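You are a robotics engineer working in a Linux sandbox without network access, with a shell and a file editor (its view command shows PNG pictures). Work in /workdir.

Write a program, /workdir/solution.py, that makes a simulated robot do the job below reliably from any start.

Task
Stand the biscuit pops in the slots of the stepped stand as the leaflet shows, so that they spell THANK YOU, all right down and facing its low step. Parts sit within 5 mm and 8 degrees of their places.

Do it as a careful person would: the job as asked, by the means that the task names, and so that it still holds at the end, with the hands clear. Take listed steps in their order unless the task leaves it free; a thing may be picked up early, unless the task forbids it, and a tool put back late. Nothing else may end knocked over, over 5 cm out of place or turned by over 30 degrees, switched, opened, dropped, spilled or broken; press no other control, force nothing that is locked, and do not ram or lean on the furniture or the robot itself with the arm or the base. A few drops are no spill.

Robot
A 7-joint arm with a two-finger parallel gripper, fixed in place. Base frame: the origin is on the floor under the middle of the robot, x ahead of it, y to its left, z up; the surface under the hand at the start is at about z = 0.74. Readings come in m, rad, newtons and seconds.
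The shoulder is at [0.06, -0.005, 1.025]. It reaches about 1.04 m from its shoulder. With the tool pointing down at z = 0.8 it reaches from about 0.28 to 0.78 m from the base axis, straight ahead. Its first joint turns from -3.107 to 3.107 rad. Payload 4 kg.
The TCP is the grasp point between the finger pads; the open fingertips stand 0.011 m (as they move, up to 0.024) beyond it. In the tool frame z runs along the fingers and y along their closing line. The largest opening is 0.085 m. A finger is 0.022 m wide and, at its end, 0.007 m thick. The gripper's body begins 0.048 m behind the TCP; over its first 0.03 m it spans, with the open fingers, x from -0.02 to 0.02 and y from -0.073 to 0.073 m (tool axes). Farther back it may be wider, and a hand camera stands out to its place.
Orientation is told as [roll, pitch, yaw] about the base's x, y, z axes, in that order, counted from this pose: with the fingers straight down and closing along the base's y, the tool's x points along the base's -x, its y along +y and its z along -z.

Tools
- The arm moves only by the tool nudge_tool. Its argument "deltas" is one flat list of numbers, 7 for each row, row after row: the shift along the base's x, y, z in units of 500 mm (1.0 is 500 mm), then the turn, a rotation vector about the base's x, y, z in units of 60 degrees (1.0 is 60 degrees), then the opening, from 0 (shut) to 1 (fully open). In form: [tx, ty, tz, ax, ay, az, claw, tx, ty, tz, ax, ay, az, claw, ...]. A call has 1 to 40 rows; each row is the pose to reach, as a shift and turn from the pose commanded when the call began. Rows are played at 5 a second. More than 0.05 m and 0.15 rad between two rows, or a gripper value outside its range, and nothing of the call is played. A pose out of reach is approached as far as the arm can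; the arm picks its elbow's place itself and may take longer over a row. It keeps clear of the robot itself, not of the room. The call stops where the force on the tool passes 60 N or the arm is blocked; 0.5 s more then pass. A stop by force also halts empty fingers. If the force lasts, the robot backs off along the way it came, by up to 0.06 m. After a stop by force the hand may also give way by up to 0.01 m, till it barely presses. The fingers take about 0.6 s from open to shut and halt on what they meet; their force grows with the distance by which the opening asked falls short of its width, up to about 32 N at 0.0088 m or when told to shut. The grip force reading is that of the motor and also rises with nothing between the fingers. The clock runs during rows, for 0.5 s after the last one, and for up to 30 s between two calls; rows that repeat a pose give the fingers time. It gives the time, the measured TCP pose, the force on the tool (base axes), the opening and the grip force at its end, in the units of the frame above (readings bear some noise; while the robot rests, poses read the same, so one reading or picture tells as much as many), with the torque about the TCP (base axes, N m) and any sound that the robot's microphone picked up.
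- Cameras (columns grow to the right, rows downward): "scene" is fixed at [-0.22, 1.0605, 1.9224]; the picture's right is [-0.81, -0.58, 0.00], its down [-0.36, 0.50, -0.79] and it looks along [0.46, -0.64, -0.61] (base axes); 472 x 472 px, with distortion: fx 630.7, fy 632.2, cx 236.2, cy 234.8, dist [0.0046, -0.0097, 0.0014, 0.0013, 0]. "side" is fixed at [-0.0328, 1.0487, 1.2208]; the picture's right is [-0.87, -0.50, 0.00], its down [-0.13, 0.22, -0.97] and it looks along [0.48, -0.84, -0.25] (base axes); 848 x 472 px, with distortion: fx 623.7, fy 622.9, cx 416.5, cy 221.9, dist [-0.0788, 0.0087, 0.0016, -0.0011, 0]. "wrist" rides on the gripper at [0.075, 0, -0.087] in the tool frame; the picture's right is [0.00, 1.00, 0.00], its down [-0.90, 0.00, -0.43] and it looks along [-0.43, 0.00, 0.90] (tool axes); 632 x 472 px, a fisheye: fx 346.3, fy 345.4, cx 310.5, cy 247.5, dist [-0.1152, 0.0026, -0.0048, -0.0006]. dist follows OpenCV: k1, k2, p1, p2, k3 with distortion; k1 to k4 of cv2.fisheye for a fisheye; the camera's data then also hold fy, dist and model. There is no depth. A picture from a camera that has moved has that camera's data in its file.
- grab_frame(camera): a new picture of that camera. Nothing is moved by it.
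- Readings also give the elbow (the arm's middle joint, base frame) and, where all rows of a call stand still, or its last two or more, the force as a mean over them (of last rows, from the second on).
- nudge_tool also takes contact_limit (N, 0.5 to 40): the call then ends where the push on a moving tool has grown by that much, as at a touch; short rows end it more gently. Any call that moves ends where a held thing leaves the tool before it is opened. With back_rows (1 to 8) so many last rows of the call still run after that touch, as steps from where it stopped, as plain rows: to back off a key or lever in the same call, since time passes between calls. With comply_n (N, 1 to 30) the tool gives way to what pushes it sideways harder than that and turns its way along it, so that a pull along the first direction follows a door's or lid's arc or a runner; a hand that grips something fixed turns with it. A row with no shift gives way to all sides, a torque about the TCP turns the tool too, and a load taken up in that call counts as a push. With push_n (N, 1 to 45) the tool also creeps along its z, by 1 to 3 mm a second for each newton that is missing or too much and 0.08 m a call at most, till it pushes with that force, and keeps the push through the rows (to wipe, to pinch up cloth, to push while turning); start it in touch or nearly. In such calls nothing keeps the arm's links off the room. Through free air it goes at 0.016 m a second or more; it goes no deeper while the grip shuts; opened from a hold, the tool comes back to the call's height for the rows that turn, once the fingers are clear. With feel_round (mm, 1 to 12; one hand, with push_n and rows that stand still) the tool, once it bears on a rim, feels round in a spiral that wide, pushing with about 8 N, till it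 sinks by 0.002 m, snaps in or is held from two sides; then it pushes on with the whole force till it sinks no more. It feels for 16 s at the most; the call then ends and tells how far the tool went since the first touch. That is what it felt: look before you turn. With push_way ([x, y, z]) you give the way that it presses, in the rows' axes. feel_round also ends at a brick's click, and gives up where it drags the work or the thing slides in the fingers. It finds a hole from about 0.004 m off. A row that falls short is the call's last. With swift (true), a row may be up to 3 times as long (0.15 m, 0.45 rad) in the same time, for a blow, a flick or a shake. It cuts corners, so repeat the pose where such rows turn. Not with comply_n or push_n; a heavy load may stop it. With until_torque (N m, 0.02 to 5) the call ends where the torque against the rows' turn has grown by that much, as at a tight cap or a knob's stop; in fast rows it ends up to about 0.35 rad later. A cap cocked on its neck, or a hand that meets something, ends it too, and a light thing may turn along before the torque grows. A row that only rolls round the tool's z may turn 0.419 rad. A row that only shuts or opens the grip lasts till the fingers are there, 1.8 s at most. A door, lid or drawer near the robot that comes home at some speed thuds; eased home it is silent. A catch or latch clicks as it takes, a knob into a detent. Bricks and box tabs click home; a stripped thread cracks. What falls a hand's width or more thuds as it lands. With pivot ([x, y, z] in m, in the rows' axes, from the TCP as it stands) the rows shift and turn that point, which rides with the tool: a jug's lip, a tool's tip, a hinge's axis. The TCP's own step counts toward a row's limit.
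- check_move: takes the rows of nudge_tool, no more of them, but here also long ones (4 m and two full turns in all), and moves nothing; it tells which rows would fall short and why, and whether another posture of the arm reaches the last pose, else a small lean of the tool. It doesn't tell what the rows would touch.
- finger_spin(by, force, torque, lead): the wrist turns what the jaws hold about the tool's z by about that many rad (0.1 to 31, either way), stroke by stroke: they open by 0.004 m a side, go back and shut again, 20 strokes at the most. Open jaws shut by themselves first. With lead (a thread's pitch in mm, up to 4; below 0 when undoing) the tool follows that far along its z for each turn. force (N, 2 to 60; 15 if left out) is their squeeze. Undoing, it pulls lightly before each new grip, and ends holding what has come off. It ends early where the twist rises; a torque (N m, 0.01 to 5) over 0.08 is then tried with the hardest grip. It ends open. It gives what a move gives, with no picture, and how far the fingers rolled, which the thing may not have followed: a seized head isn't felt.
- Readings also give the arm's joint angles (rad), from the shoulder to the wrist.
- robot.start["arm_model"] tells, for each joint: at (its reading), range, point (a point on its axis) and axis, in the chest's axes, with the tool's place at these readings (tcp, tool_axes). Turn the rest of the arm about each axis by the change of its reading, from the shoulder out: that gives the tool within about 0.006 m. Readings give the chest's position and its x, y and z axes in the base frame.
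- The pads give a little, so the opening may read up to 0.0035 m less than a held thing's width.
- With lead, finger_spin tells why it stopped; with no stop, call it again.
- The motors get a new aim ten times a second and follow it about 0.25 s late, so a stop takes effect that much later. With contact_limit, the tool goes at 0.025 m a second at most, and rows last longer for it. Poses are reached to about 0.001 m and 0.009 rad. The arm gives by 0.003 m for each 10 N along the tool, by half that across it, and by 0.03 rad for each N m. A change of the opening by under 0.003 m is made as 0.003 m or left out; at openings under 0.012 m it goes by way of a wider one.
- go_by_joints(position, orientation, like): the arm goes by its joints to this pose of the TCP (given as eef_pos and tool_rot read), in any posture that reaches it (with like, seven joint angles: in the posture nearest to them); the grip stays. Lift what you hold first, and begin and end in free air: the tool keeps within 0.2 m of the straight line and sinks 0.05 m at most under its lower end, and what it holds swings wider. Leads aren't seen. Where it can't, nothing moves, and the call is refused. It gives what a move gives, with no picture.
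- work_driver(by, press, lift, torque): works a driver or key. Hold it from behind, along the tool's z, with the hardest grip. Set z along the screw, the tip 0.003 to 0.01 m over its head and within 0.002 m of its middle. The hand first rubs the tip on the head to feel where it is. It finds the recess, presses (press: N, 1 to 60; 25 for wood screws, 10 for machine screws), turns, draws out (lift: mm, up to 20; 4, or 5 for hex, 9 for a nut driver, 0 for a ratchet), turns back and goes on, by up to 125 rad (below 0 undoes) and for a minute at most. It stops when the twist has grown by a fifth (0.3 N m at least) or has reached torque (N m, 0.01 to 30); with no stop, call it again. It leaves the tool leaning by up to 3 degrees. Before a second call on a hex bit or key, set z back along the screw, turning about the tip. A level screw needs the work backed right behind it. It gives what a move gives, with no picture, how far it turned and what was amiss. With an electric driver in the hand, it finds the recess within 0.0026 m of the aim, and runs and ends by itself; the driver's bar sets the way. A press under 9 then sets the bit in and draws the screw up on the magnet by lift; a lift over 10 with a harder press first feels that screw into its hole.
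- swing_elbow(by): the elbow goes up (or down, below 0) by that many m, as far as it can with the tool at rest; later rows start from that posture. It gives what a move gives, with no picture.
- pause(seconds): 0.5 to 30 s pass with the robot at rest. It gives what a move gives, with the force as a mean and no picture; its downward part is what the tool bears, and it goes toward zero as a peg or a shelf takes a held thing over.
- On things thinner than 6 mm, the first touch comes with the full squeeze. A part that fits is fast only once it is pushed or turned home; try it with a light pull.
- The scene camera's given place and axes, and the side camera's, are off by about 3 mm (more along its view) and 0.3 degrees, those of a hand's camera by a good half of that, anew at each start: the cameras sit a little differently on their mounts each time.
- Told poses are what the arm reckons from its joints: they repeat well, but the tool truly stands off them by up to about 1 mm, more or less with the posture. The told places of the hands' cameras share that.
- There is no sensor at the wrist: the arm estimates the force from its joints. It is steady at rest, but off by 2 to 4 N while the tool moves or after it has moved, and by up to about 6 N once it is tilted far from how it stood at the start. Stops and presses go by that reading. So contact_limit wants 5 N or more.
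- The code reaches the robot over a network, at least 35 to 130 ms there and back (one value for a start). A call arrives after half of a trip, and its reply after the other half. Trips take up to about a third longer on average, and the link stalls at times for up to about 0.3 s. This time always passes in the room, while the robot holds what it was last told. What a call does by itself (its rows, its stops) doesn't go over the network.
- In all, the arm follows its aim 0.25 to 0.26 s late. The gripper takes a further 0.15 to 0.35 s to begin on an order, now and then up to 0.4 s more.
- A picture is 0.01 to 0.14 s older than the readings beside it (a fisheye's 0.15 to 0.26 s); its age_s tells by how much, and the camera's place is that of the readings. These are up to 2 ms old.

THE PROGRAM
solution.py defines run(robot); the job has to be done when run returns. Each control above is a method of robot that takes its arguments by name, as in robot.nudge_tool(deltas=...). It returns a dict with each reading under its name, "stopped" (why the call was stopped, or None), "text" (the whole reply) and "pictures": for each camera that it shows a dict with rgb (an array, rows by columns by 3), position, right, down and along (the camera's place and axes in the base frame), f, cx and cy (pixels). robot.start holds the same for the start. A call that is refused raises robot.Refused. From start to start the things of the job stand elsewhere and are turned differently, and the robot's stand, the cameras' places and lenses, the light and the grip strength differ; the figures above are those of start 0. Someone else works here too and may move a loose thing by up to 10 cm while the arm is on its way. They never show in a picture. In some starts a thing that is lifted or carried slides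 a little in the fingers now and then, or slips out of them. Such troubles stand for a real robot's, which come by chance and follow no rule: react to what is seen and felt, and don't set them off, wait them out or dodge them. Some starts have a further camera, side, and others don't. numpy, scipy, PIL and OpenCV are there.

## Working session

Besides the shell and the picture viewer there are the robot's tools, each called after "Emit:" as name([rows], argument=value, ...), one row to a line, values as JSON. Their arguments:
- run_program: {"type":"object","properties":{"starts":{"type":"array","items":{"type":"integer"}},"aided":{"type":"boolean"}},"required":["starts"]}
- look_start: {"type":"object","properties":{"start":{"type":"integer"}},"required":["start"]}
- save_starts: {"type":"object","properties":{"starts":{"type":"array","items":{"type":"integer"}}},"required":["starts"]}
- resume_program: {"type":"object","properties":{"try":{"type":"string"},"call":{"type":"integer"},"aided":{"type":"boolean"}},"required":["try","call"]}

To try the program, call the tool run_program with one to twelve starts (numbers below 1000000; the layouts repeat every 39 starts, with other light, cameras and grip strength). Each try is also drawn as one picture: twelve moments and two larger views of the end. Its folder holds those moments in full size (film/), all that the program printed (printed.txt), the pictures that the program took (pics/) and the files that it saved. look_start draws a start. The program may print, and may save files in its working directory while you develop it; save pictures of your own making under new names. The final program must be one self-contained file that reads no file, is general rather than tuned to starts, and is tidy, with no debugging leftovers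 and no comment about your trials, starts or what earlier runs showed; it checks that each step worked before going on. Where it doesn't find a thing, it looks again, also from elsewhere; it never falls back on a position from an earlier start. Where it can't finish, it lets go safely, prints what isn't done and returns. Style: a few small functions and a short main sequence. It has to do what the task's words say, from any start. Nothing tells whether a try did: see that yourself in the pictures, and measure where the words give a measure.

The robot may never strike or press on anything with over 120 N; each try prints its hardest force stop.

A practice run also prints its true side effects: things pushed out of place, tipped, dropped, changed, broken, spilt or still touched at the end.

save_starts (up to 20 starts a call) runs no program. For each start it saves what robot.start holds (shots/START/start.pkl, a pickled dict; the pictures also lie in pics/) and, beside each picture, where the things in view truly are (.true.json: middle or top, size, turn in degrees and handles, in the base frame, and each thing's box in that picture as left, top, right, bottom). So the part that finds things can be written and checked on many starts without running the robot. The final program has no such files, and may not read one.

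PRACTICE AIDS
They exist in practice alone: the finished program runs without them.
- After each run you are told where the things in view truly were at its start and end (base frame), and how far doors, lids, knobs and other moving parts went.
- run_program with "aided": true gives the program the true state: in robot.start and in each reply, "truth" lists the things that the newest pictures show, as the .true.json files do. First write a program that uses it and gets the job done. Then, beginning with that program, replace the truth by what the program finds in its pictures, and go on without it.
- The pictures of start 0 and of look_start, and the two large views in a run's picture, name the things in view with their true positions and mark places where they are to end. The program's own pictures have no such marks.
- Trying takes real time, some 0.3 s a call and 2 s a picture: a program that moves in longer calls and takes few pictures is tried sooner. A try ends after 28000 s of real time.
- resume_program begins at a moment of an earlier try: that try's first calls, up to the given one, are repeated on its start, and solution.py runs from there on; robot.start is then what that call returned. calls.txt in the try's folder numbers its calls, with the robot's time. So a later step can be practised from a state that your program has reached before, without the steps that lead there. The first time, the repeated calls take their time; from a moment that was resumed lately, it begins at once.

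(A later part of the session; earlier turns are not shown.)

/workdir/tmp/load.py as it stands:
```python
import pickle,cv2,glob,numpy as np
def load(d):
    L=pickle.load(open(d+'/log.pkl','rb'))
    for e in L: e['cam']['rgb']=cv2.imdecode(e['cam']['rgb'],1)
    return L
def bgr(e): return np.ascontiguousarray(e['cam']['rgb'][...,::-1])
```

```bash
cd /workdir && sed -n 330,700p tmp/main.py
```

```text
    return bearing + ((pop[3] - bearing + pi / 2) % pi - pi / 2) % (2 * pi)


# ---------------------------------------------------------------- the arm

class Arm:
    def __init__(self, robot):
        self.robot, self.state = robot, robot.start
        self.gap, self.mount = 0.022, np.zeros(6)
        self.aim = np.r_[np.zeros(5), pi + pi * np.sign(self.state["joint angles"][6])]
        self.aim = self.measured()

    def measured(self):
        rotation = Rotation.from_euler("xyz", self.state["tool_rot"])
        leaning = pose(np.array(self.state["eef_pos"]), rotation.apply(UP), self.aim[5])
        return leaning + np.r_[np.zeros(5), (attitude(leaning).inv() * rotation).as_rotvec()[2]]

    def unwind(self):
        """Go home in a posture that leaves every joint room."""
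        try:
            self.state = self.robot.go_by_joints(position=HOME[:3].tolist(), orientation=[0, 0, HOME[5]], like=POSTURE)
            self.aim = HOME
            self.aim = self.measured()
        except self.robot.Refused:
            self.move(HOME)

    def move(self, *way, step=0.04, rest=2, **options):
        """Go through some poses in straight lines, as far as the hand gets."""
        rows = [self.aim]
        for goal in way:
            change = goal - rows[-1]
            count = int(max(norm(change[:3]) / step, norm(change[3:]) / 0.135)) + 1
            rows.extend(np.linspace(rows[-1], goal, count + 1)[1:])
        rows = rows[1:] + rest * rows[-1:]
        for first in range(0, len(rows), 20):
            part, undo = rows[first:first + 20], attitude(self.aim).inv()
            deltas = [np.r_[(row - self.aim)[:3] / 0.5, (attitude(row) * undo).as_rotvec() / radians(60), self.gap / 0.085]
                      for row in part]
            self.state = self.robot.nudge_tool(deltas=np.ravel(deltas).tolist(), **options)
            self.aim = part[-1]
            if self.state["stopped"] or "out of reach" in self.state["text"]:
                self.aim = self.measured()
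                return

    def go(self, *way, **options):
        """Move, and make sure that the hand got there."""
        self.move(*way, **options)
        miss = self.measured() - way[-1]
        if self.state["stopped"] or norm(miss[:3]) > 4 * MM or norm(miss[3:]) > 0.05:
            raise Trouble(self.state["stopped"] or "a pose is out of reach")

    def feel(self, goal, step=2 * MM):
        """Creep to a pose, stopping at a touch; tell how far above it the hand ended."""
        self.move(goal, step=step, rest=0, contact_limit=7)
        return self.measured()[2] - goal[2]

    def fingers(self, gap):
        self.gap = gap
        self.move(rest=3)

    def holding(self):
        return self.gap < 0.01 and self.state["grip_force"] > 0.8

    def squeeze(self, gaps, enough):
        """Close step by step, each from a wider opening: a full squeeze would break a pop."""
        for gap in gaps:
            self.fingers(0.014)
            self.fingers(gap)
            if self.state["grip_force"] > enough:
                break
        if not self.holding():
            raise Trouble("the fingers closed on nothing")

    def look(self):
        return View(self.robot.grab_frame(camera="wrist")["pictures"]["wrist"], self.mount)


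# ---------------------------------------------------------------- the work

class Job:
    def __init__(self, robot):
        self.arm = Arm(robot)
        self.stand = np.array([0.62, 0, 0, 0])  # the middle of the reach, where the search begins
        self.pops = []  # name and place of the pops that were seen in the blocks
        self.way_out = []  # the poses by which the pop in the hand was taken
        self.loose = False  # whether a pop has been taken and not yet been seen to stand again
        self.backward = False  # whether it was stood up in its slot with its back to the front

    def in_lane(self, pose):
        """The nearest pose in the free lane before the stand."""
        inside = max(0, offset_from(self.stand, pose)[0] + LANE)
        return np.r_[pose[:2] - inside * axes(self.stand[3])[0, :2], max(pose[2], CRUISE), pose[3:]]

    def route(self, goal):
        """The way to a pose: straight if it is a short level hop, else by the lane."""
        if all(abs(goal - self.arm.aim) < (0.13, 0.13, 0.02, 0.5, 0.5, 0.5)):
            return [goal]
        start, end = (raised(p, max(0, 0.88 - p[2])) for p in (self.arm.aim, goal))
        return [start, self.in_lane(start), self.in_lane(end), end, goal]

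    def look_from(self, pose):
        self.arm.go(*self.route(pose))
        return self.arm.look()

    def seat(self, slot):
        return at(self.stand, slot + SEATED * UP)

    def find_stand(self):
        side = np.sign(pi - self.arm.aim[5])
        for x, y in ((0.40, 0), (0.36, 0.15), (0.36, -0.15), (0.46, 0)):
            self.arm.go(np.array([x, y, 1.08, 0, -0.3, pi - side * pi / 2]))
            stand, score = self.arm.look().stand(np.array([0.62, y, 0, 0]))
            if score > 0.35:
                self.stand = stand
                return
        raise Trouble("the stand is not in sight")

    def prepare(self):
        self.arm.unwind()
        self.find_stand()
        views = [self.look_from(face_grip(at(self.stand, (-LANE, 0, 0.925)), side)) for side in (1, -1)]
        self.stand, self.arm.mount = calibrate(views, self.stand)
        for centre in self.survey_places()[:2]:
            self.survey(centre)

    def survey_places(self):
        return [np.array([x, self.stand[1] + y * side, BLOCK_TOP + SEATED, 0])
                for x, y in ((0.62, 0.29), (0.53, 0.38), (0.7, 0.38)) for side in (-1, 1)]

    def survey(self, centre):
        """Replace what is known of the pops round a place by what a new picture shows."""
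        found = self.look_from(before(centre, inward(centre), 0.18, 0.13)).pops(centre, (0.12, 0.16))
        self.pops = [(name, pop) for name, pop in self.pops if abs(pop[1] - centre[1]) > 0.25] + squared(
            [(name, pop) for name, pop in found if any(abs(offset_from(self.stand, pop)[:2]) > (0.075, 0.14))])

    def find_standing(self, name):
        """Go before a pop of this name in a block and give its place, or None if there is none."""
        for centre in [None, *self.survey_places()]:
            if centre is not None:
                self.survey(centre)
            for known in [pop for seen, pop in self.pops if seen == name]:
                pop = self.look_from(before(known, inward(known))).standing(name, known, (6 * MM, 6 * MM))
                if pop is not None and abs(pop[3] - known[3]) < radians(8):
                    return np.r_[pop[:3], known[3]]
        return None

    def look_down(self, name, place, heights):
        """Look closely at a pop that should lie about here, at one of these heights."""
        view = self.look_from(before(np.r_[place[:2], 0.87, 0], inward(place), 0, 0))
        return view.lying(name, [np.r_[place[:2], z, place[3]] for z in heights], (0.028, 0.028, radians(18)))

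    def find_lying(self, name):
        """Place of a fallen pop of this name and whether its face is up, or None."""
        for x, y in [(0.38, y) for y in (0, 0.26, -0.26, 0.52, -0.52)] + [(0.54, y) for y in (-0.39, -0.13, 0.13, 0.39)]:
            centre = np.array([x, y, TABLE, 0])
            glimpse = self.look_from(before(centre, inward(centre), 0, 0.25)).lying(name, [centre], (0.22, 0.16, pi))
            found = glimpse and self.look_down(name, glimpse[0], (TABLE, BLOCK_TOP))
            if found:
                return found
        return None

    def find_slot(self, slot, side, tilt=0.0):
        """From the lane, see that a slot is where it was last seen; else find the stand anew."""
        for attempt in range(6):
            view = self.look_from(self.in_lane(face_grip(self.seat(slot), side, tilt)))
            stand, score = view.slots(self.stand, 6 * MM)
            shift = (view.rim(at(stand, slot), 2 * MM)[0] - at(self.stand, slot))[:3]
            self.stand = self.stand + np.r_[shift, 0]
            if score > 0.13 and norm(shift) < 1.5 * MM:
                return self.seat(slot)
            if attempt % 3 == 0:
                self.find_stand()
        raise Trouble("the slot is not in sight")

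    def choose_grip(self, pop, slot, turn):
        """Side and tilt that keep the carry within reach and the camera off the top row."""
        top_row = [self.seat(top)[:3] for _, top in SLOTS[:3]]

        def cost(choice):
            side, tilt = choice
            grip, put = face_grip(pop, side * turn, tilt), face_grip(self.seat(slot), side, tilt)
            camera = grip[:3] + attitude(grip).apply([-0.075, 0, 0.087])
            crowding = max(0, 0.075 - norm(top_row - camera, axis=1).min())
            strain = max(map(overreach, [*self.lift_path(grip, pop), raised(put, 0.04)]))
            return tilt + 100 * (strain + crowding) + 0.1 * (side != inward(pop))

        return min(((side, tilt) for side in (1, -1) for tilt in radians(range(0, 27, 2))), key=cost)

    @staticmethod
    def lift_path(grip, pop):
        free = raised(grip, 0.035)
        return [free, np.r_[grip[:2] - 0.03 * axes(pop[3])[0, :2], max(free[2], CRUISE), grip[3:]]]

    def pick_up(self, squeeze, *way_out):
        """Grip and lift; a stick that binds in its hole lifts the block too, which the arm feels."""
        self.way_out, self.loose = [self.arm.aim, *way_out], True
        self.arm.squeeze(*squeeze)
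        weight = -self.arm.state["force"][2]
        self.arm.go(way_out[0], step=0.012, rest=3)
        if -self.arm.state["force"][2] > weight + 4.5:
            self.put_down(*self.way_out[:2])
            raise Trouble("the stick binds in its hole")
        self.arm.go(way_out[-1], rest=1)
        if not self.arm.holding():
            raise Trouble("the pop slipped out")

    def put_down(self, grip, *way_out):
        self.arm.move(*self.route(way_out[-1]), *way_out[::-1])
        self.loose = self.arm.feel(grip) > 3 * MM or not self.arm.holding()
        self.arm.fingers(0.022)
        self.arm.move(way_out[0])

    def insert(self, slot, side, tilt):
        """Steer the held stick into its slot by sight and touch, and let go once it is felt to be down."""
        for left in (0, 4 * MM, -4 * MM):
            seat = self.find_slot(slot, side, tilt)
            ready = at(seat, (-0.015, 0, 0.04))
            self.arm.go(face_grip(ready, side, tilt))
            if not self.arm.holding():
                raise Trouble("the pop slipped out")
            due = at(ready, (1.5 * MM, 0, -STICK))
            tip, score = self.arm.look().fit(TIP, due, (4 * MM, 0, 0), (0.5 * MM, 1, 1))
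            back = offset_from(ready, tip if score > 0.3 else due)[0]
            goal = face_grip(at(seat, (-back, left, MM)), side, tilt)
            self.arm.go(raised(goal, 0.039), rest=1)
            if self.arm.feel(goal) < 0.014:
                self.arm.fingers(0.018)
                self.arm.go(raised(goal, 0.035), before(seat, side))
                return
            self.arm.go(raised(goal, 0.039), step=0.012, rest=0)
        raise Trouble("the stick does not go into its slot")

    def transfer(self, pop, slot, turn=1):
        """Take a standing pop by its faces and set it in a slot; turn -1 turns it round on the way."""
        side, tilt = self.choose_grip(pop, slot, turn)
        self.arm.gap = 0.022
        self.arm.go(*self.route(raised(face_grip(pop, side * turn, tilt), 0.035)))
        for back in (0, -4 * MM, 4 * MM):
            grip = face_grip(at(pop, (back, 0, 0)), side * turn, tilt)
            if back:
                self.arm.go(raised(self.arm.aim, 0.015), raised(grip, 0.03))
            if self.arm.feel(grip, step=5 * MM) < 3 * MM:
                break
        else:
            raise Trouble("something is in the fingers' way")
        self.pops = [(name, other) for name, other in self.pops if norm(other[:3] - pop[:3]) > 0.02]
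        self.pick_up(BY_FACES, *self.lift_path(grip, pop))
        self.insert(slot, side, tilt)

    def take_lying(self, pop, slant, spin):
        """Take a lying pop by its stick, with the fingertips just over what it lies on."""
        grip = stick_grip(np.r_[pop[:2], TABLE], axes(pop[3])[0], UP, slant, spin)
        self.arm.gap = 0.022
        self.arm.go(*self.route(raised(grip, 0.11)))
        self.arm.feel(raised(grip, 0.012), step=5 * MM)
        touch = self.arm.feel(raised(grip, -6 * MM), step=1.5 * MM) - 6 * MM
        if touch > pop[2] - TABLE + 0.017:
            raise Trouble("something is in the fingers' way")
        self.arm.go(raised(grip, touch + 1.2 * MM))
        self.pick_up(BY_STICK, raised(grip, touch + 0.03))

    def rescue(self, name, slot):
        """Bring a fallen pop to a free spot and stand it up in its slot; tell whether there was one."""
        found = self.find_lying(name)
        if not found:
            return False
        pop, side = found[0], 1 if offset_from(self.seat(slot), SHOULDER)[1] > 0 else -1
        spot, spin = np.array([0.38, 0, TABLE, pi - side * pi / 2]), homeward_spin(pop)
        self.take_lying(pop, 0, spin)
        grip = stick_grip(spot, axes(spot[3])[0], UP, 0, (spot[3] + spin - pop[3]) % (2 * pi))
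        self.put_down(raised(grip, MM), raised(grip, 0.03))
        self.loose = True
        seat = self.find_slot(slot, side)
        found = self.look_down(name, spot, (TABLE,))
        if not found:
            raise Trouble("the pop is not where it was laid")
        pop, face_up = found
        self.take_lying(pop, SLANT, pop[3] % (2 * pi))
        base = at(seat, (2.5 * MM if face_up else 6.5 * MM, 0, 6 * MM))
        goal = stick_grip(base, UP, -axes(seat[3])[0], SLANT, seat[3] + pi - side * pi)
        self.arm.go(*self.route(raised(goal, 0.028)))
        if self.arm.feel(goal) > 6 * MM:
            raise Trouble("the stick does not go into its slot")
        self.arm.fingers(0.022)
        self.arm.go(goal + np.r_[0.07 * attitude(goal).apply(UP), 0, 0, 0])
        self.loose, self.backward = face_up, not face_up
        self.withdraw()
        return face_up or self.fetch(name, slot)

    def fetch(self, name, slot):
        """Set a standing pop in a slot; tell whether there was one."""
        if self.backward:
            self.transfer(at(self.seat(slot), (3 * MM, 0, 0)), slot, turn=-1)
            return True
        pop = self.find_standing(name)
        if pop is not None:
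            self.transfer(pop, slot)
        return pop is not None

    def is_set(self, name, slot):
        """Whether the pop stands right down in its slot, seen from here or else from close by."""
        seat = self.seat(slot)
        return self.arm.look().shows(name, seat) or any(
            self.look_from(before(seat, side)).shows(name, seat) for side in (1, -1))

    def withdraw(self):
        """Put back what the hand still holds, and go home."""
        held = self.arm.holding()
        self.arm.fingers(self.arm.gap if held else 0.022)
        self.arm.move(raised(self.arm.aim, 0.035))
        if held:
            self.put_down(*self.way_out)
        self.arm.move(*self.route(HOME))
        self.arm.unwind()

    def fill(self, name, slot):
        """Bring a pop into a slot, trying again until it is seen to stand there."""
        self.loose = self.backward = False
        for attempt in range(5):
            try:
                if attempt and self.is_set(name, slot):
                    return
                ways = (self.rescue, self.fetch) if self.loose else (self.fetch, self.rescue)
                if not any(way(name, slot) for way in ways):
                    print(f"{name}: no such pop is in sight")
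                    return
            except Trouble as trouble:
                print(f"{name}: {trouble}")
                self.withdraw()


def run(robot):
    job = Job(robot)
    try:
        job.prepare()
        for name, slot in SLOTS:
            job.fill(name, slot)
        view = job.look_from(before(job.seat(SLOTS[5][1]), 1, 0.2, 0.12))
        missing = [name for name, slot in SLOTS if not (view.shows(name, job.seat(slot)) or job.is_set(name, slot))]
        print("Not in place: " + ", ".join(missing) if missing else "All pops stand in their slots.")
    except Trouble as trouble:
        print(f"The job is not done: {trouble}")
    job.withdraw()
```

```bash
cd /workdir && sed -n 700,1200p tmp/main.py; cat tmp/mk.sh; cat tmp/fin.py
```

```text
#!/bin/bash
# mk.sh [seed ndrop [near far]]
cd /workdir
if [ -z "$1" ]; then cat tmp/main.py tmp/dev.py > solution.py
else cat tmp/main.py tmp/dev.py tmp/inj.py > solution.py; sed -i "s/^SEED,NDROP=0,4/SEED,NDROP=$1,$2/" solution.py
[ -n "$3" ] && echo "_Inj.far=($3,$4)" >> solution.py; fi
python3 -c "import ast;ast.parse(open('solution.py').read())"
from ev import *
def final(r):
    L=load(r); last={}; T=None
    e=L[-1]
    for e in L[::-1]:
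        if sum('pop' in t['name'] and 'leaflet' not in t['name'] for t in e['truth'])>=13: break
    for t in e['truth']:
        if 'stand' in t['name']: T=np.r_[t['centre'][:2],0,radians(t['yaw']+90)]
    T[3]=e['stand'][3]
    out=[]
    for n,s in SLOTS:
        p=at(T,s); c=[t for t in e['truth'] if 'biscuit' in t['name'] and nm(t)==n]
        if not c: continue
        t=min(c,key=lambda t:norm(np.array(t['centre'])-p[:3]))
        o=offset_from(p,np.array(t['centre']))*1e3
        out.append((n,*o.round(1),t['tilt']))
    return out
if __name__=='__main__':
  for r in sys.argv[1:]:
    print(r[-12:],' '.join(f'{n}({a:.0f},{b:.0f},{t}°)' for n,a,b,c,t in final(r)))
```

```bash
cd /workdir && tmp/mk.sh && cat tmp/dev.py && ls
```

```text
# ======== practice wrapper ========
import pickle as _pk, builtins as _bi, time as _tm, sys as _sys
_f=open('out.txt','w')
def _log(*a): _bi.print(*a,file=_f,flush=True)
def print(*a): _log('PRINT',*a); _bi.print(f'[{_R.t:.0f}s]',*a)
np.set_printoptions(precision=4,suppress=True,linewidth=200)
class _Rob:
    def __init__(s,r): s.r=r; s.start=r.start; s.Refused=r.Refused; s.log=[]; s.t=0; s.n=0; s.truth=r.start.get('truth',[]); s.state=r.start; s.hook=None
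    def call(s,name,**k):
        if s.hook: k=s.hook(name,k) or k
        o=getattr(s.r,name)(**k); s.n+=1
        if 'time' in o: s.t=o['time']; s.state=o
        if o.get('truth'): s.truth=o['truth']
        return o
    def nudge_tool(s,**k):
        o=s.call('nudge_tool',**k)
        _log(f'  #{s.n} t{o["time"]}',_sys._getframe(2).f_code.co_name,len(k['deltas'])//7,'p',o['eef_pos'],'F',o['force'],'T',o['wrist_torque'],'o',o['opening'],o['grip_force'],'j',np.round(o['joint angles'],2).tolist(),o['stopped'] or '', 'THUD' if 'thud' in o['text'] else '')
        return o
    def go_by_joints(s,**k):
        try: o=s.call('go_by_joints',**k)
        except s.Refused as e: _log('REFUSED',e); raise
        _log(f'  #{s.n} t{o["time"]} joints',o['eef_pos'],o['stopped']); return o
    def grab_frame(s,**k):
        o=s.call('grab_frame',**k); c=dict(o['pictures']['wrist']); c['rgb']=cv2.imencode('.png',c['rgb'])[1]
        fr=_sys._getframe(2); tag=fr.f_code.co_name+' '+fr.f_back.f_code.co_name
        s.log.append(dict(tag=tag,n=s.n,cam=c,truth=o.get('truth'),mount=_J.arm.mount.copy(),stand=_J.stand.copy(),state={a:b for a,b in s.state.items() if a not in('truth','pictures','arm_model')}))
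        _log(f'  #{s.n} PIC {len(s.log)-1}',tag); return o
def _near(p,kind='biscuit'):
    T=[t for t in _R.truth if kind in t['name']]
    return min(T,key=lambda t:norm(np.array(t['centre'])-p[:3])) if T else None
def _wrap(cls,name,post):
    f=getattr(cls,name)
    def g(*a,**k):
        r=f(*a,**k); post(r,*a,**k); return r
    setattr(cls,name,g)
def _fit(r,v,model,place,span,step):
    if model is TIP:
        t=_near(r[0]+[0,0,.048,0]); 
        _log('TIP',round(float(r[1]),2),(offset_from(place,r[0])*1e3).round(1),'slide',t and round((place[2]-t['foot_top_z'][0])*1e3,1),t and t['tilt'],t and (offset_from(place,np.array(t['centre']))*1e3).round(1))
    elif model is STAND:
        t=_near(r[0],'stand'); _log('STAND',round(float(r[1]),2),r[0],t and (t['centre'],t['yaw']+90))
    elif model is RIMS: _log('RIMS',round(float(r[1]),2),(offset_from(place,r[0])*1e3).round(1),round(np.degrees(r[0][3]-place[3]),1))
    elif model is RIM and _sys._getframe(3).f_code.co_name=='find_slot': _log('RIM',round(float(r[1]),2),(offset_from(place,r[0])*1e3).round(1))
    elif span[2]>3: _log('LYING',round(float(r[1]),2),r[0])
def _pops(r,v,c,span):
    out=[]
    for n,p in r:
        t=_near(p-[0,0,.026,0]); s=float(v.scores(FACES[n],p[None])[0])
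        out.append(f'{n}:{s:.2f}'+(f"({t['name'].replace(' biscuit pop','').replace('letter ','')},{(offset_from(p,np.array(t['centre']))[:2]*1e3).round(1)},{np.degrees(p[3])-t['yaw']-90:.0f},tilt{t['tilt']})" if t else f'{(offset_from(c,p)[:2]*1e3).round(1)}'))
    _log('POPS',span,*out)
_wrap(View,'fit',_fit); _wrap(View,'pops',_pops)
_wrap(Arm,'feel',lambda r,a,g,**k:_log('FEEL',_sys._getframe(2).f_code.co_name,round(r*1e3,1)))
_wrap(Job,'choose_grip',lambda r,*a:_log('GRIP',r[0],np.degrees(r[1]).round()))
def _fs(r,j,name):
    if r is not None:
        t=_near(r-[0,0,.026,0]); _log('TARGET',name,t and (t['name'],(offset_from(r,np.array(t['centre']))[:2]*1e3).round(1),round(np.degrees(r[3])-t['yaw']-90,1)))
_wrap(Job,'find_standing',_fs)
def _mk(r,j,robot):
    global _J; _J=j
_wrap(Job,'__init__',_mk)
_run=run
def _dev(robot): _run(robot)
def run(robot):
    global _R; _R=_Rob(robot)
    try: _dev(_R)
    finally: _pk.dump(_R.log,open('log.pkl','wb'))
pics
runs
shots
solution.py
start0
tmp
```

Emit:
run_program(starts=[16,12,14,15,18,19], aided=true)

```text
start 16: the program ran to its end; ended at 714 s after 331 calls; force stops 0; side effects: none; picture: runs/030_start16/film.png
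truly, at the start (base frame, m): stepped stand middle [0.641, -0.059, 0.795], turned -92.0 degrees; teddy biscuit pop middle [0.671, 0.259, 0.794], turned -95.0 degrees; flower biscuit pop middle [0.703, -0.411, 0.793], turned -83.0 degrees; teddy biscuit pop middle [0.617, -0.333, 0.794], turned -83.0 degrees; letter t biscuit pop middle [0.591, 0.237, 0.794], turned -95.0 degrees; letter h biscuit pop middle [0.659, 0.143, 0.794], turned -95.0 degrees; letter a biscuit pop middle [0.688, -0.295, 0.794], turned -83.0 degrees; letter n biscuit pop middle [0.623, -0.391, 0.794], turned -83.0 degrees; letter k biscuit pop middle [0.675, 0.317, 0.794], turned -95.0 degrees; heart biscuit pop middle [0.598, 0.295, 0.793], turned -95.0 degrees; letter y biscuit pop middle [0.609, -0.276, 0.794], turned -83.0 degrees; letter o biscuit pop middle [0.664, 0.201, 0.794], turned -95.0 degrees; letter u biscuit pop middle [0.586, 0.179, 0.794], turned -95.0 degrees; heart biscuit pop middle [0.696, -0.353, 0.793], turned -83.0 degrees; drying block middle [0.633, 0.233, 0.754], turned -95.0 degrees
truly, at the end (base frame, m): stepped stand middle [0.641, -0.059, 0.795], turned -92.0 degrees; teddy biscuit pop middle [0.686, -0.14, 0.876], turned -92.0 degrees; flower biscuit pop middle [0.688, -0.06, 0.875], turned -92.0 degrees; teddy biscuit pop middle [0.691, 0.019, 0.876], turned -92.0 degrees; letter t biscuit pop middle [0.64, 0.049, 0.836], turned -92.0 degrees; letter h biscuit pop middle [0.64, -0.005, 0.836], turned -92.0 degrees; letter a biscuit pop middle [0.637, -0.059, 0.836], turned -92.0 degrees; letter n biscuit pop middle [0.636, -0.113, 0.836], turned -92.0 degrees; letter k biscuit pop middle [0.45, -0.127, 0.768], turned 67.0 degrees; heart biscuit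 pop middle [0.585, -0.166, 0.795], turned -92.0 degrees; letter y biscuit pop middle [0.589, -0.004, 0.796], turned -92.0 degrees; letter o biscuit pop middle [0.588, -0.057, 0.796], turned -92.0 degrees; letter u biscuit pop middle [0.586, -0.112, 0.796], turned -92.0 degrees; heart biscuit pop middle [0.591, 0.05, 0.795], turned -92.0 degrees
[305s] K: stopped in row 13: the held thing left the tool; the commanded pose is now the measured one
[494s] K: no such pop is in sight
[703s] Not in place: K

start 12: the program ran to its end; ended at 466 s after 260 calls; force stops 0; side effects: none; picture: runs/030_start12/film.png
truly, at the start (base frame, m): stepped stand middle [0.635, -0.009, 0.795], turned -81.0 degrees; teddy biscuit pop middle [0.65, 0.315, 0.794], turned -90.0 degrees; flower biscuit pop middle [0.654, -0.366, 0.793], turned -85.0 degrees; teddy biscuit pop middle [0.57, -0.286, 0.794], turned -85.0 degrees; letter t biscuit pop middle [0.573, 0.286, 0.794], turned -90.0 degrees; letter h biscuit pop middle [0.65, 0.199, 0.794], turned -90.0 degrees; letter a biscuit pop middle [0.643, -0.25, 0.794], turned -85.0 degrees; letter n biscuit pop middle [0.575, -0.344, 0.794], turned -85.0 degrees; letter k biscuit pop middle [0.649, 0.373, 0.794], turned -90.0 degrees; heart biscuit pop middle [0.574, 0.344, 0.793], turned -90.0 degrees; letter y biscuit pop middle [0.564, -0.228, 0.794], turned -85.0 degrees; letter o biscuit pop middle [0.649, 0.257, 0.794], turned -90.0 degrees; letter u biscuit pop middle [0.574, 0.228, 0.794], turned -90.0 degrees; heart biscuit pop middle [0.649, -0.308, 0.793], turned -85.0 degrees; waiting block middle [0.612, -0.297, 0.754], turned -85.0 degrees; pop display leaflet middle [0.862, -0.029, 0.873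], turned -95.0 degrees
truly, at the end (base frame, m): stepped stand middle [0.635, -0.009, 0.795], turned -81.0 degrees; teddy biscuit pop middle [0.695, -0.081, 0.876], turned -81.0 degrees; flower biscuit pop middle [0.681, -0.001, 0.875], turned -81.0 degrees; teddy biscuit pop middle [0.668, 0.078, 0.876], turned -80.0 degrees; letter t biscuit pop middle [0.614, 0.097, 0.836], turned -81.0 degrees; letter h biscuit pop middle [0.622, 0.043, 0.836], turned -81.0 degrees; letter a biscuit pop middle [0.631, -0.009, 0.836], turned -81.0 degrees; letter n biscuit pop middle [0.64, -0.062, 0.836], turned -81.0 degrees; letter k biscuit pop middle [0.649, -0.116, 0.836], turned -81.0 degrees; heart biscuit pop middle [0.6, -0.124, 0.795], turned -81.0 degrees; letter y biscuit pop middle [0.573, 0.036, 0.796], turned -81.0 degrees; letter o biscuit pop middle [0.582, -0.018, 0.796], turned -81.0 degrees; letter u biscuit pop middle [0.591, -0.071, 0.796], turned -81.0 degrees; heart biscuit pop middle [0.566, 0.09, 0.795], turned -80.0 degrees
[459s] All pops stand in their slots.

start 14: the program ran to its end; ended at 608 s after 333 calls; force stops 0; side effects: none; picture: runs/030_start14/film.png
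truly, at the start (base frame, m): stepped stand middle [0.612, -0.011, 0.795], turned -82.0 degrees; teddy biscuit pop middle [0.646, 0.305, 0.794], turned -93.0 degrees; flower biscuit pop middle [0.64, -0.37, 0.793], turned -92.0 degrees; teddy biscuit pop middle [0.567, -0.28, 0.794], turned -92.0 degrees; letter t biscuit pop middle [0.568, 0.28, 0.794], turned -93.0 degrees; letter h biscuit pop middle [0.638, 0.189, 0.794], turned -93.0 degrees; letter a biscuit pop middle [0.643, -0.254, 0.794], turned -92.0 degrees; letter n biscuit pop middle [0.564, -0.338, 0.794], turned -92.0 degrees; letter k biscuit pop middle [0.649, 0.363, 0.794], turned -93.0 degrees; heart biscuit pop middle [0.572, 0.338, 0.793], turned -93.0 degrees; letter y biscuit pop middle [0.569, -0.222, 0.794], turned -92.0 degrees; letter o biscuit pop middle [0.642, 0.247, 0.794], turned -93.0 degrees; letter u biscuit pop middle [0.564, 0.223, 0.794], turned -93.0 degrees; heart biscuit pop middle [0.642, -0.312, 0.793], turned -92.0 degrees; drying block middle [0.609, 0.278, 0.754], turned -93.0 degrees; pop display leaflet middle [0.835, 0.009, 0.873], turned -94.0 degrees
truly, at the end (base frame, m): stepped stand middle [0.612, -0.011, 0.795], turned -82.0 degrees; teddy biscuit pop middle [0.649, 0.074, 0.876], turned -82.0 degrees; flower biscuit pop middle [0.66, -0.004, 0.875], turned -82.0 degrees; teddy biscuit pop middle [0.67, -0.083, 0.876], turned -82.0 degrees; letter t biscuit pop middle [0.593, 0.095, 0.836], turned -82.0 degrees; letter h biscuit pop middle [0.601, 0.041, 0.836], turned -82.0 degrees; letter a biscuit pop middle [0.609, -0.012, 0.836], turned -82.0 degrees; letter n biscuit pop middle [0.616, -0.066, 0.836], turned -82.0 degrees; letter k biscuit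 pop middle [0.627, -0.118, 0.836], turned -82.0 degrees; heart biscuit pop middle [0.545, 0.088, 0.795], turned -82.0 degrees; letter y biscuit pop middle [0.551, 0.035, 0.796], turned -82.0 degrees; letter o biscuit pop middle [0.559, -0.018, 0.796], turned -82.0 degrees; letter u biscuit pop middle [0.567, -0.072, 0.796], turned -82.0 degrees; heart biscuit pop middle [0.575, -0.125, 0.795], turned -82.0 degrees
[73s] teddy: the stick binds in its hole
[328s] N: the stick binds in its hole
[601s] All pops stand in their slots.

start 15: the program ran to its end; ended at 477 s after 259 calls; force stops 0; side effects: none; picture: runs/030_start15/film.png
truly, at the start (base frame, m): stepped stand middle [0.631, 0.047, 0.795], turned -79.0 degrees; teddy biscuit pop middle [0.696, 0.37, 0.794], turned -91.0 degrees; flower biscuit pop middle [0.702, -0.317, 0.793], turned -90.0 degrees; teddy biscuit pop middle [0.625, -0.23, 0.794], turned -90.0 degrees; letter t biscuit pop middle [0.619, 0.343, 0.794], turned -91.0 degrees; letter h biscuit pop middle [0.693, 0.254, 0.794], turned -91.0 degrees; letter a biscuit pop middle [0.701, -0.201, 0.794], turned -90.0 degrees; letter n biscuit pop middle [0.625, -0.288, 0.794], turned -90.0 degrees; letter k biscuit pop middle [0.696, 0.428, 0.794], turned -91.0 degrees; heart biscuit pop middle [0.621, 0.401, 0.793], turned -91.0 degrees; letter y biscuit pop middle [0.625, -0.172, 0.794], turned -90.0 degrees; letter o biscuit pop middle [0.694, 0.312, 0.794], turned -91.0 degrees; letter u biscuit pop middle [0.618, 0.285, 0.794], turned -91.0 degrees; heart biscuit pop middle [0.702, -0.259, 0.793], turned -90.0 degrees; drying block middle [0.66, 0.342, 0.754], turned -91.0 degrees
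truly, at the end (base frame, m): stepped stand middle [0.631, 0.047, 0.795], turned -79.0 degrees; teddy biscuit pop middle [0.693, -0.023, 0.876], turned -79.0 degrees; flower biscuit pop middle [0.677, 0.056, 0.875], turned -79.0 degrees; teddy biscuit pop middle [0.663, 0.134, 0.876], turned -79.0 degrees; letter t biscuit pop middle [0.606, 0.152, 0.836], turned -79.0 degrees; letter h biscuit pop middle [0.618, 0.1, 0.836], turned -79.0 degrees; letter a biscuit pop middle [0.627, 0.047, 0.836], turned -79.0 degrees; letter n biscuit pop middle [0.641, -0.006, 0.836], turned -79.0 degrees; letter k biscuit pop middle [0.648, -0.059, 0.836], turned -79.0 degrees; heart biscuit pop middle [0.6, -0.07, 0.795], turned -79.0 degrees; letter y biscuit pop middle [0.569, 0.089, 0.796], turned -79.0 degrees; letter o biscuit pop middle [0.578, 0.037, 0.796], turned -79.0 degrees; letter u biscuit pop middle [0.589, -0.016, 0.796], turned -79.0 degrees; heart biscuit pop middle [0.558, 0.143, 0.795], turned -79.0 degrees
[470s] All pops stand in their slots.

start 18: the program ran to its end; ended at 694 s after 319 calls; force stops 0; side effects: none; picture: runs/030_start18/film.png
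truly, at the start (base frame, m): stepped stand middle [0.599, -0.067, 0.795], turned -85.0 degrees; teddy biscuit pop middle [0.643, 0.26, 0.794], turned -83.0 degrees; flower biscuit pop middle [0.64, -0.42, 0.793], turned -90.0 degrees; teddy biscuit pop middle [0.563, -0.333, 0.794], turned -90.0 degrees; letter t biscuit pop middle [0.57, 0.222, 0.794], turned -83.0 degrees; letter h biscuit pop middle [0.657, 0.145, 0.794], turned -83.0 degrees; letter a biscuit pop middle [0.638, -0.304, 0.794], turned -90.0 degrees; letter n biscuit pop middle [0.563, -0.391, 0.794], turned -90.0 degrees; letter k biscuit pop middle [0.634, 0.318, 0.794], turned -83.0 degrees; heart biscuit pop middle [0.564, 0.279, 0.793], turned -83.0 degrees; letter y biscuit pop middle [0.562, -0.275, 0.794], turned -90.0 degrees; letter o biscuit pop middle [0.649, 0.203, 0.794], turned -83.0 degrees; letter u biscuit pop middle [0.578, 0.164, 0.794], turned -83.0 degrees; heart biscuit pop middle [0.639, -0.362, 0.793], turned -90.0 degrees; pop display leaflet middle [0.849, -0.023, 0.873], turned -99.0 degrees; waiting block middle [0.604, -0.348, 0.754], turned -90.0 degrees
truly, at the end (base frame, m): stepped stand middle [0.599, -0.067, 0.795], turned -85.0 degrees; teddy biscuit pop middle [0.654, -0.143, 0.876], turned -85.0 degrees; flower biscuit pop middle [0.323, -0.136, 0.755], turned 16.0 degrees; teddy biscuit pop middle [0.638, 0.017, 0.876], turned -85.0 degrees; letter t biscuit pop middle [0.585, 0.04, 0.836], turned -85.0 degrees; letter h biscuit pop middle [0.59, -0.014, 0.836], turned -85.0 degrees; letter a biscuit pop middle [0.596, -0.067, 0.836], turned -85.0 degrees; letter n biscuit pop middle [0.6, -0.121, 0.836], turned -85.0 degrees; letter k biscuit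 pop middle [0.606, -0.175, 0.836], turned -85.0 degrees; heart biscuit pop middle [0.557, -0.18, 0.795], turned -85.0 degrees; letter y biscuit pop middle [0.54, -0.018, 0.796], turned -85.0 degrees; letter o biscuit pop middle [0.546, -0.073, 0.796], turned -85.0 degrees; letter u biscuit pop middle [0.551, -0.126, 0.796], turned -85.0 degrees; heart biscuit pop middle [0.537, 0.036, 0.795], turned -85.0 degrees; drying block middle [0.611, 0.227, 0.754], turned -83.0 degrees
[92s] flower: stopped in row 12: the held thing left the tool; the commanded pose is now the measured one
[292s] flower: no such pop is in sight
[687s] Not in place: flower

start 19: the program ran to its end; ended at 466 s after 256 calls; force stops 0; side effects: none; picture: runs/030_start19/film.png
truly, at the start (base frame, m): stepped stand middle [0.674, -0.058, 0.795], turned -100.0 degrees; teddy biscuit pop middle [0.702, 0.266, 0.794], turned -97.0 degrees; flower biscuit pop middle [0.674, -0.416, 0.793], turned -88.0 degrees; teddy biscuit pop middle [0.595, -0.331, 0.794], turned -88.0 degrees; letter t biscuit pop middle [0.623, 0.246, 0.794], turned -97.0 degrees; letter h biscuit pop middle [0.688, 0.151, 0.794], turned -97.0 degrees; letter a biscuit pop middle [0.67, -0.3, 0.794], turned -88.0 degrees; letter n biscuit pop middle [0.596, -0.389, 0.794], turned -88.0 degrees; letter k biscuit pop middle [0.708, 0.324, 0.794], turned -97.0 degrees; heart biscuit pop middle [0.63, 0.304, 0.793], turned -97.0 degrees; letter y biscuit pop middle [0.593, -0.273, 0.794], turned -88.0 degrees; letter o biscuit pop middle [0.695, 0.209, 0.794], turned -97.0 degrees; letter u biscuit pop middle [0.616, 0.189, 0.794], turned -97.0 degrees; heart biscuit pop middle [0.672,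 -0.358, 0.793], turned -88.0 degrees
truly, at the end (base frame, m): stepped stand middle [0.674, -0.058, 0.795], turned -100.0 degrees; teddy biscuit pop middle [0.706, -0.144, 0.876], turned -100.0 degrees; flower biscuit pop middle [0.72, -0.065, 0.875], turned -100.0 degrees; teddy biscuit pop middle [0.734, 0.013, 0.876], turned -100.0 degrees; letter t biscuit pop middle [0.693, 0.049, 0.836], turned -100.0 degrees; letter h biscuit pop middle [0.68, -0.003, 0.836], turned -100.0 degrees; letter a biscuit pop middle [0.671, -0.057, 0.836], turned -100.0 degrees; letter n biscuit pop middle [0.661, -0.11, 0.836], turned -100.0 degrees; letter k biscuit pop middle [0.651, -0.165, 0.836], turned -100.0 degrees; heart biscuit pop middle [0.603, -0.154, 0.795], turned -100.0 degrees; letter y biscuit pop middle [0.63, 0.005, 0.796], turned -100.0 degrees; letter o biscuit pop middle [0.621, -0.048, 0.796], turned -100.0 degrees; letter u biscuit pop middle [0.613, -0.101, 0.796], turned -100.0 degrees; heart biscuit pop middle [0.641, 0.059, 0.795], turned -100.0 degrees
[459s] All pops stand in their slots.
```

View /workdir/runs/030_start16/film.png

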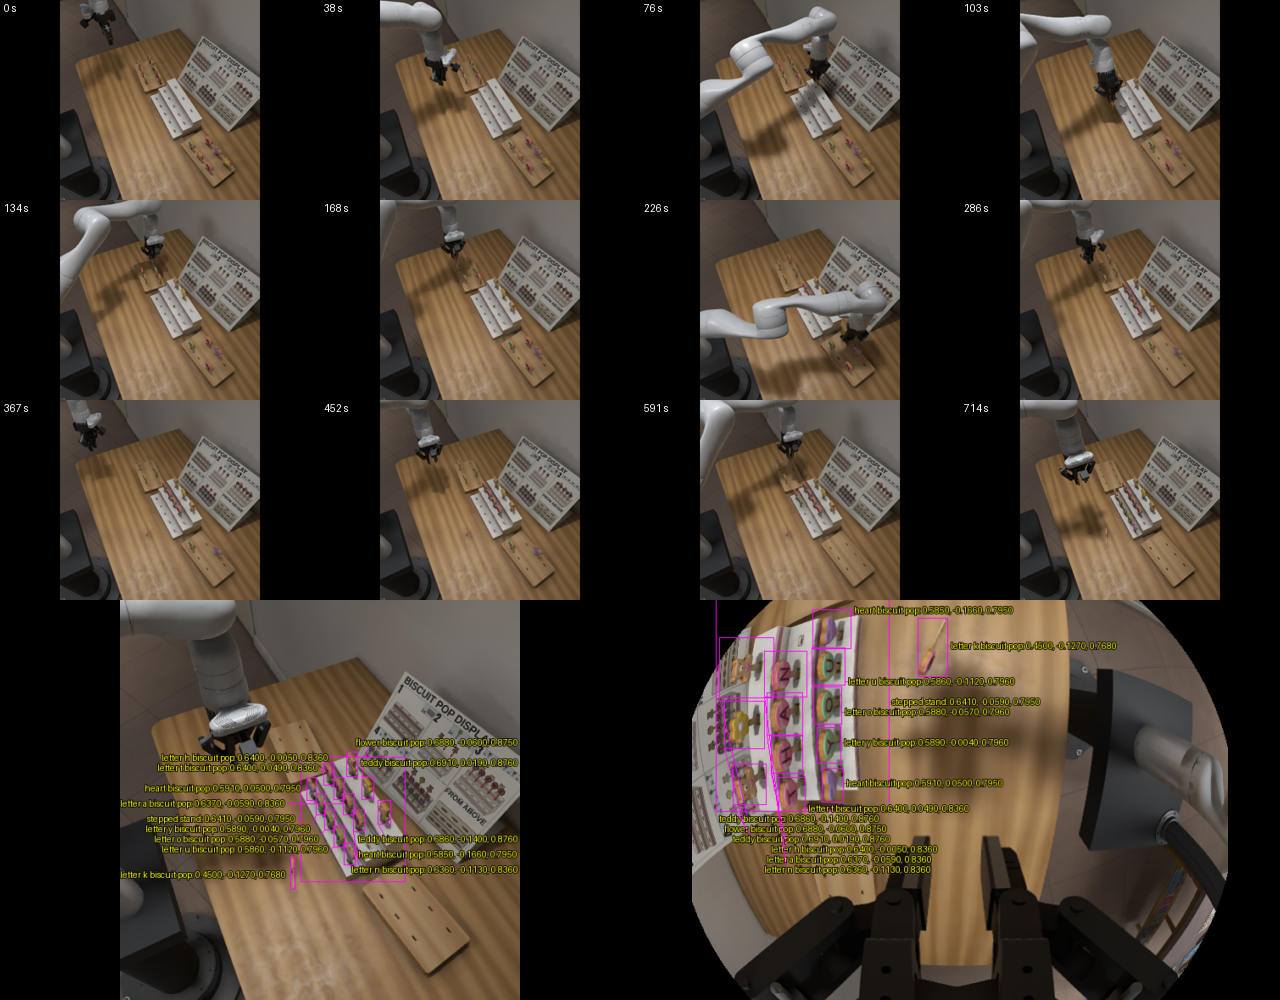

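View /workdir/runs/030_start18/film.png

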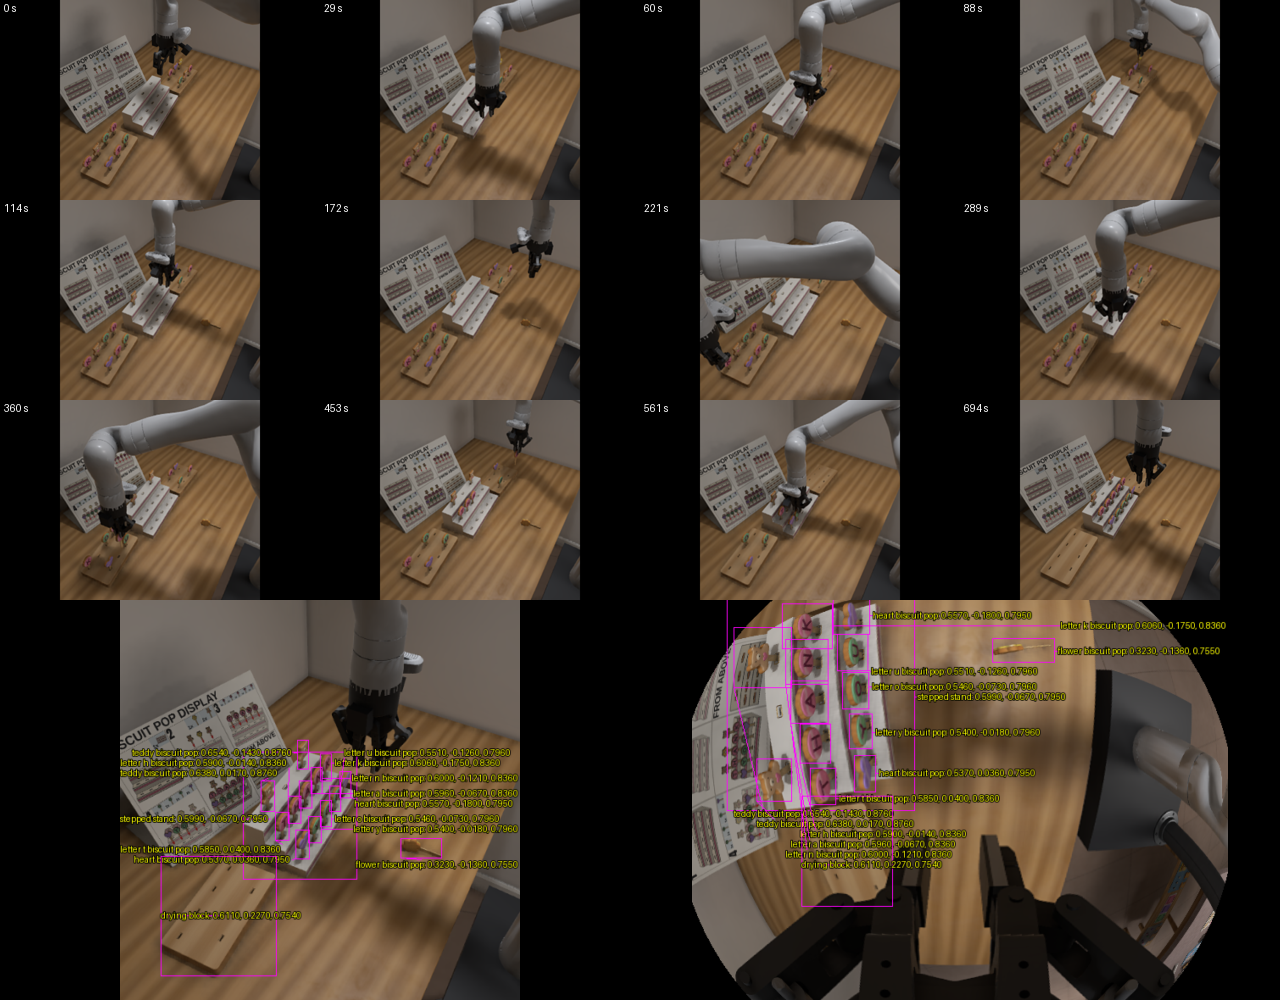

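```bash
cd /workdir && cat tmp/ev.py; ls runs/030_start16 runs/030_start16/pics | head -30; grep -n "PRINT\|LYING\|THUD" runs/030_start16/out.txt runs/030_start18/out.txt | cut -c1-250
```

```text
import sys; sys.path.insert(0,'tmp')
from load import *
import main; from main import *
import pickle,os,glob
np.set_printoptions(precision=2,suppress=True,linewidth=200)
def nm(t): 
    n=t['name'].replace(' biscuit pop','').replace('letter ',''); return n.upper() if len(n)==1 else n
def cases():
    if os.path.exists('/workdir/tmp/cases.pkl'): return pickle.load(open('/workdir/tmp/cases.pkl','rb'))
    C=[]
    for r in sorted(glob.glob('/workdir/runs/00[89]*')+glob.glob('/workdir/runs/010*')):
        L=load(r); cnt={}
        for i,e in enumerate(L):
            tag=e['tag']
            if tag.split()[0] not in('front','placed','final','survey','look','is_set','look_from') or 'find_lying' in tag or 'find_slot' in tag or 'look_down' in tag: continue
            if 'fy' not in e['cam'] or len(e['cam']['dist'])!=4: continue
            cnt[tag]=cnt.get(tag,0)+1
            if cnt[tag]>30: continue
            C.append((r[14:],i,tag,e['cam'],e.get('mount',np.zeros(6)),e['truth'],np.array(e['state']['eef_pos'])))
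    pickle.dump(C,open('/workdir/tmp/cases.pkl','wb')); return C
def standing(c,name=None):
    for t in (c[5].values() if isinstance(c[5],dict) else c[5] or []):
        if 'pop' in t['name'] and t['tilt']<8 and (name is None or nm(t)==name):
            z=t['foot_top_z'][0]+STICK
            p=np.r_[t['centre'][:2],z,radians(t['yaw']+90)]; p[3]=(p[3]+pi/2)%pi-pi/2
            o=offset_from(p,np.array(c[3]['position']))
            if -0.3<o[0]<-0.085 and abs(o[1])<0.2: yield t,p,o
runs/030_start16:
calls.txt
film
film.png
log.pkl
out.txt
pics
printed.txt
solution.py

runs/030_start16/pics:
000_scene.json
000_scene.png
000_side.json
000_side.png
000_wrist.json
000_wrist.png
004_wrist.json
004_wrist.png
007_wrist.json
007_wrist.png
011_wrist.json
011_wrist.png
013_wrist.json
013_wrist.png
017_wrist.json
017_wrist.png
021_wrist.json
021_wrist.png
034_wrist.json
runs/030_start16/out.txt:233:  #162 t304.7 go 20 p [0.5227, -0.0056, 0.9552] F [-0.9, 1.3, 0.9] T [-0.02, -0.27, 0.14] o 0.0058 0.0 j [-0.13, 0.46, -0.16, 1.58, 0.07, 1.12, -1.68] stopped in row 13: the held thing left the tool; the commanded pose is
runs/030_start16/out.txt:234:PRINT K: stopped in row 13: the held thing left the tool; the commanded pose is now the measured one
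runs/030_start16/out.txt:250:LYING 0.31 [ 0.4672 -0.0911  0.74    1.4661]
runs/030_start16/out.txt:251:LYING 0.39 [0.2673 0.0882 0.74   0.0916]
runs/030_start16/out.txt:255:LYING 0.3 [ 0.2028  0.1387  0.74   -1.5446]
runs/030_start16/out.txt:256:LYING 0.4 [0.2677 0.1615 0.74   0.2094]
runs/030_start16/out.txt:260:LYING 0.36 [ 0.2335 -0.3648  0.74    0.    ]
runs/030_start16/out.txt:261:LYING 0.43 [ 0.4607 -0.4002  0.74    1.97  ]
runs/030_start16/out.txt:265:LYING 0.27 [ 0.3308  0.6673  0.74   -1.3875]
runs/030_start16/out.txt:266:LYING 0.35 [0.4022 0.5627 0.74   1.5119]
runs/030_start16/out.txt:270:LYING 0.37 [ 0.2318 -0.528   0.74    0.0916]
runs/030_start16/out.txt:271:LYING 0.42 [ 0.2687 -0.5366  0.74   -0.1047]
runs/030_start16/out.txt:274:LYING 0.35 [ 0.7387 -0.3856  0.74    1.7017]
runs/030_start16/out.txt:275:LYING 0.37 [ 0.7327 -0.3823  0.74    1.7606]
runs/030_start16/out.txt:278:LYING 0.33 [ 0.6748  0.0304  0.74   -2.1009]
runs/030_start16/out.txt:279:LYING 0.4 [ 0.4602 -0.2709  0.74    1.1454]
runs/030_start16/out.txt:283:LYING 0.37 [ 0.6282  0.0803  0.74   -3.1154]
runs/030_start16/out.txt:284:LYING 0.41 [ 0.4561  0.2727  0.74   -1.2043]
runs/030_start16/out.txt:287:LYING 0.36 [ 0.706   0.27    0.74   -1.7082]
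runs/030_start16/out.txt:288:LYING 0.41 [ 0.46    0.5279  0.74   -1.165 ]
runs/030_start16/out.txt:313:PRINT K: no such pop is in sight
runs/030_start16/out.txt:491:PRINT Not in place: K
runs/030_start18/out.txt:61:  #44 t91.9 go 17 p [0.4838, -0.1262, 0.9555] F [1.8, -0.6, 1.4] T [0.06, 0.19, 0.01] o 0.0115 0.0 j [-0.71, 0.48, -0.72, 1.68, 0.47, 1.12, 1.48] stopped in row 12: the held thing left the tool; the commanded pose is now t
runs/030_start18/out.txt:62:PRINT flower: stopped in row 12: the held thing left the tool; the commanded pose is now the measured one
runs/030_start18/out.txt:79:LYING 0.32 [ 0.1958 -0.076   0.74   -1.5773]
runs/030_start18/out.txt:80:LYING 0.34 [ 0.2125 -0.0775  0.74    0.8901]
runs/030_start18/out.txt:84:LYING 0.3 [ 0.587   0.338   0.74   -2.9387]
runs/030_start18/out.txt:85:LYING 0.36 [ 0.2996  0.4015  0.74   -1.1716]
runs/030_start18/out.txt:89:LYING 0.36 [ 0.5503 -0.3097  0.74   -1.6035]
runs/030_start18/out.txt:90:LYING 0.46 [ 0.217  -0.3665  0.74   -0.0524]
runs/030_start18/out.txt:94:LYING 0.25 [ 0.3675  0.631   0.74   -1.2435]
runs/030_start18/out.txt:95:LYING 0.33 [0.3513 0.5627 0.74   1.5512]
runs/030_start18/out.txt:99:LYING 0.39 [ 0.2182 -0.5318  0.74    0.0065]
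runs/030_start18/out.txt:100:LYING 0.41 [ 0.2197 -0.5275  0.74    0.0524]
runs/030_start18/out.txt:103:LYING 0.35 [ 0.6703 -0.4805  0.74   -1.6232]
runs/030_start18/out.txt:104:LYING 0.38 [ 0.5563 -0.2459  0.74   -0.3862]
runs/030_start18/out.txt:107:LYING 0.33 [ 0.4388 -0.291   0.74    1.3679]
runs/030_start18/out.txt:108:LYING 0.46 [ 0.6186 -0.274   0.74    1.9831]
runs/030_start18/out.txt:112:LYING 0.38 [0.7118 0.0207 0.74   1.7868]
runs/030_start18/out.txt:113:LYING 0.45 [ 0.7258 -0.0124  0.74   -1.2239]
runs/030_start18/out.txt:116:LYING 0.39 [0.6598 0.2499 0.74   2.0159]
runs/030_start18/out.txt:117:LYING 0.43 [0.6618 0.2472 0.74   1.9962]
runs/030_start18/out.txt:142:PRINT flower: no such pop is in sight
runs/030_start18/out.txt:487:PRINT Not in place: flower
```

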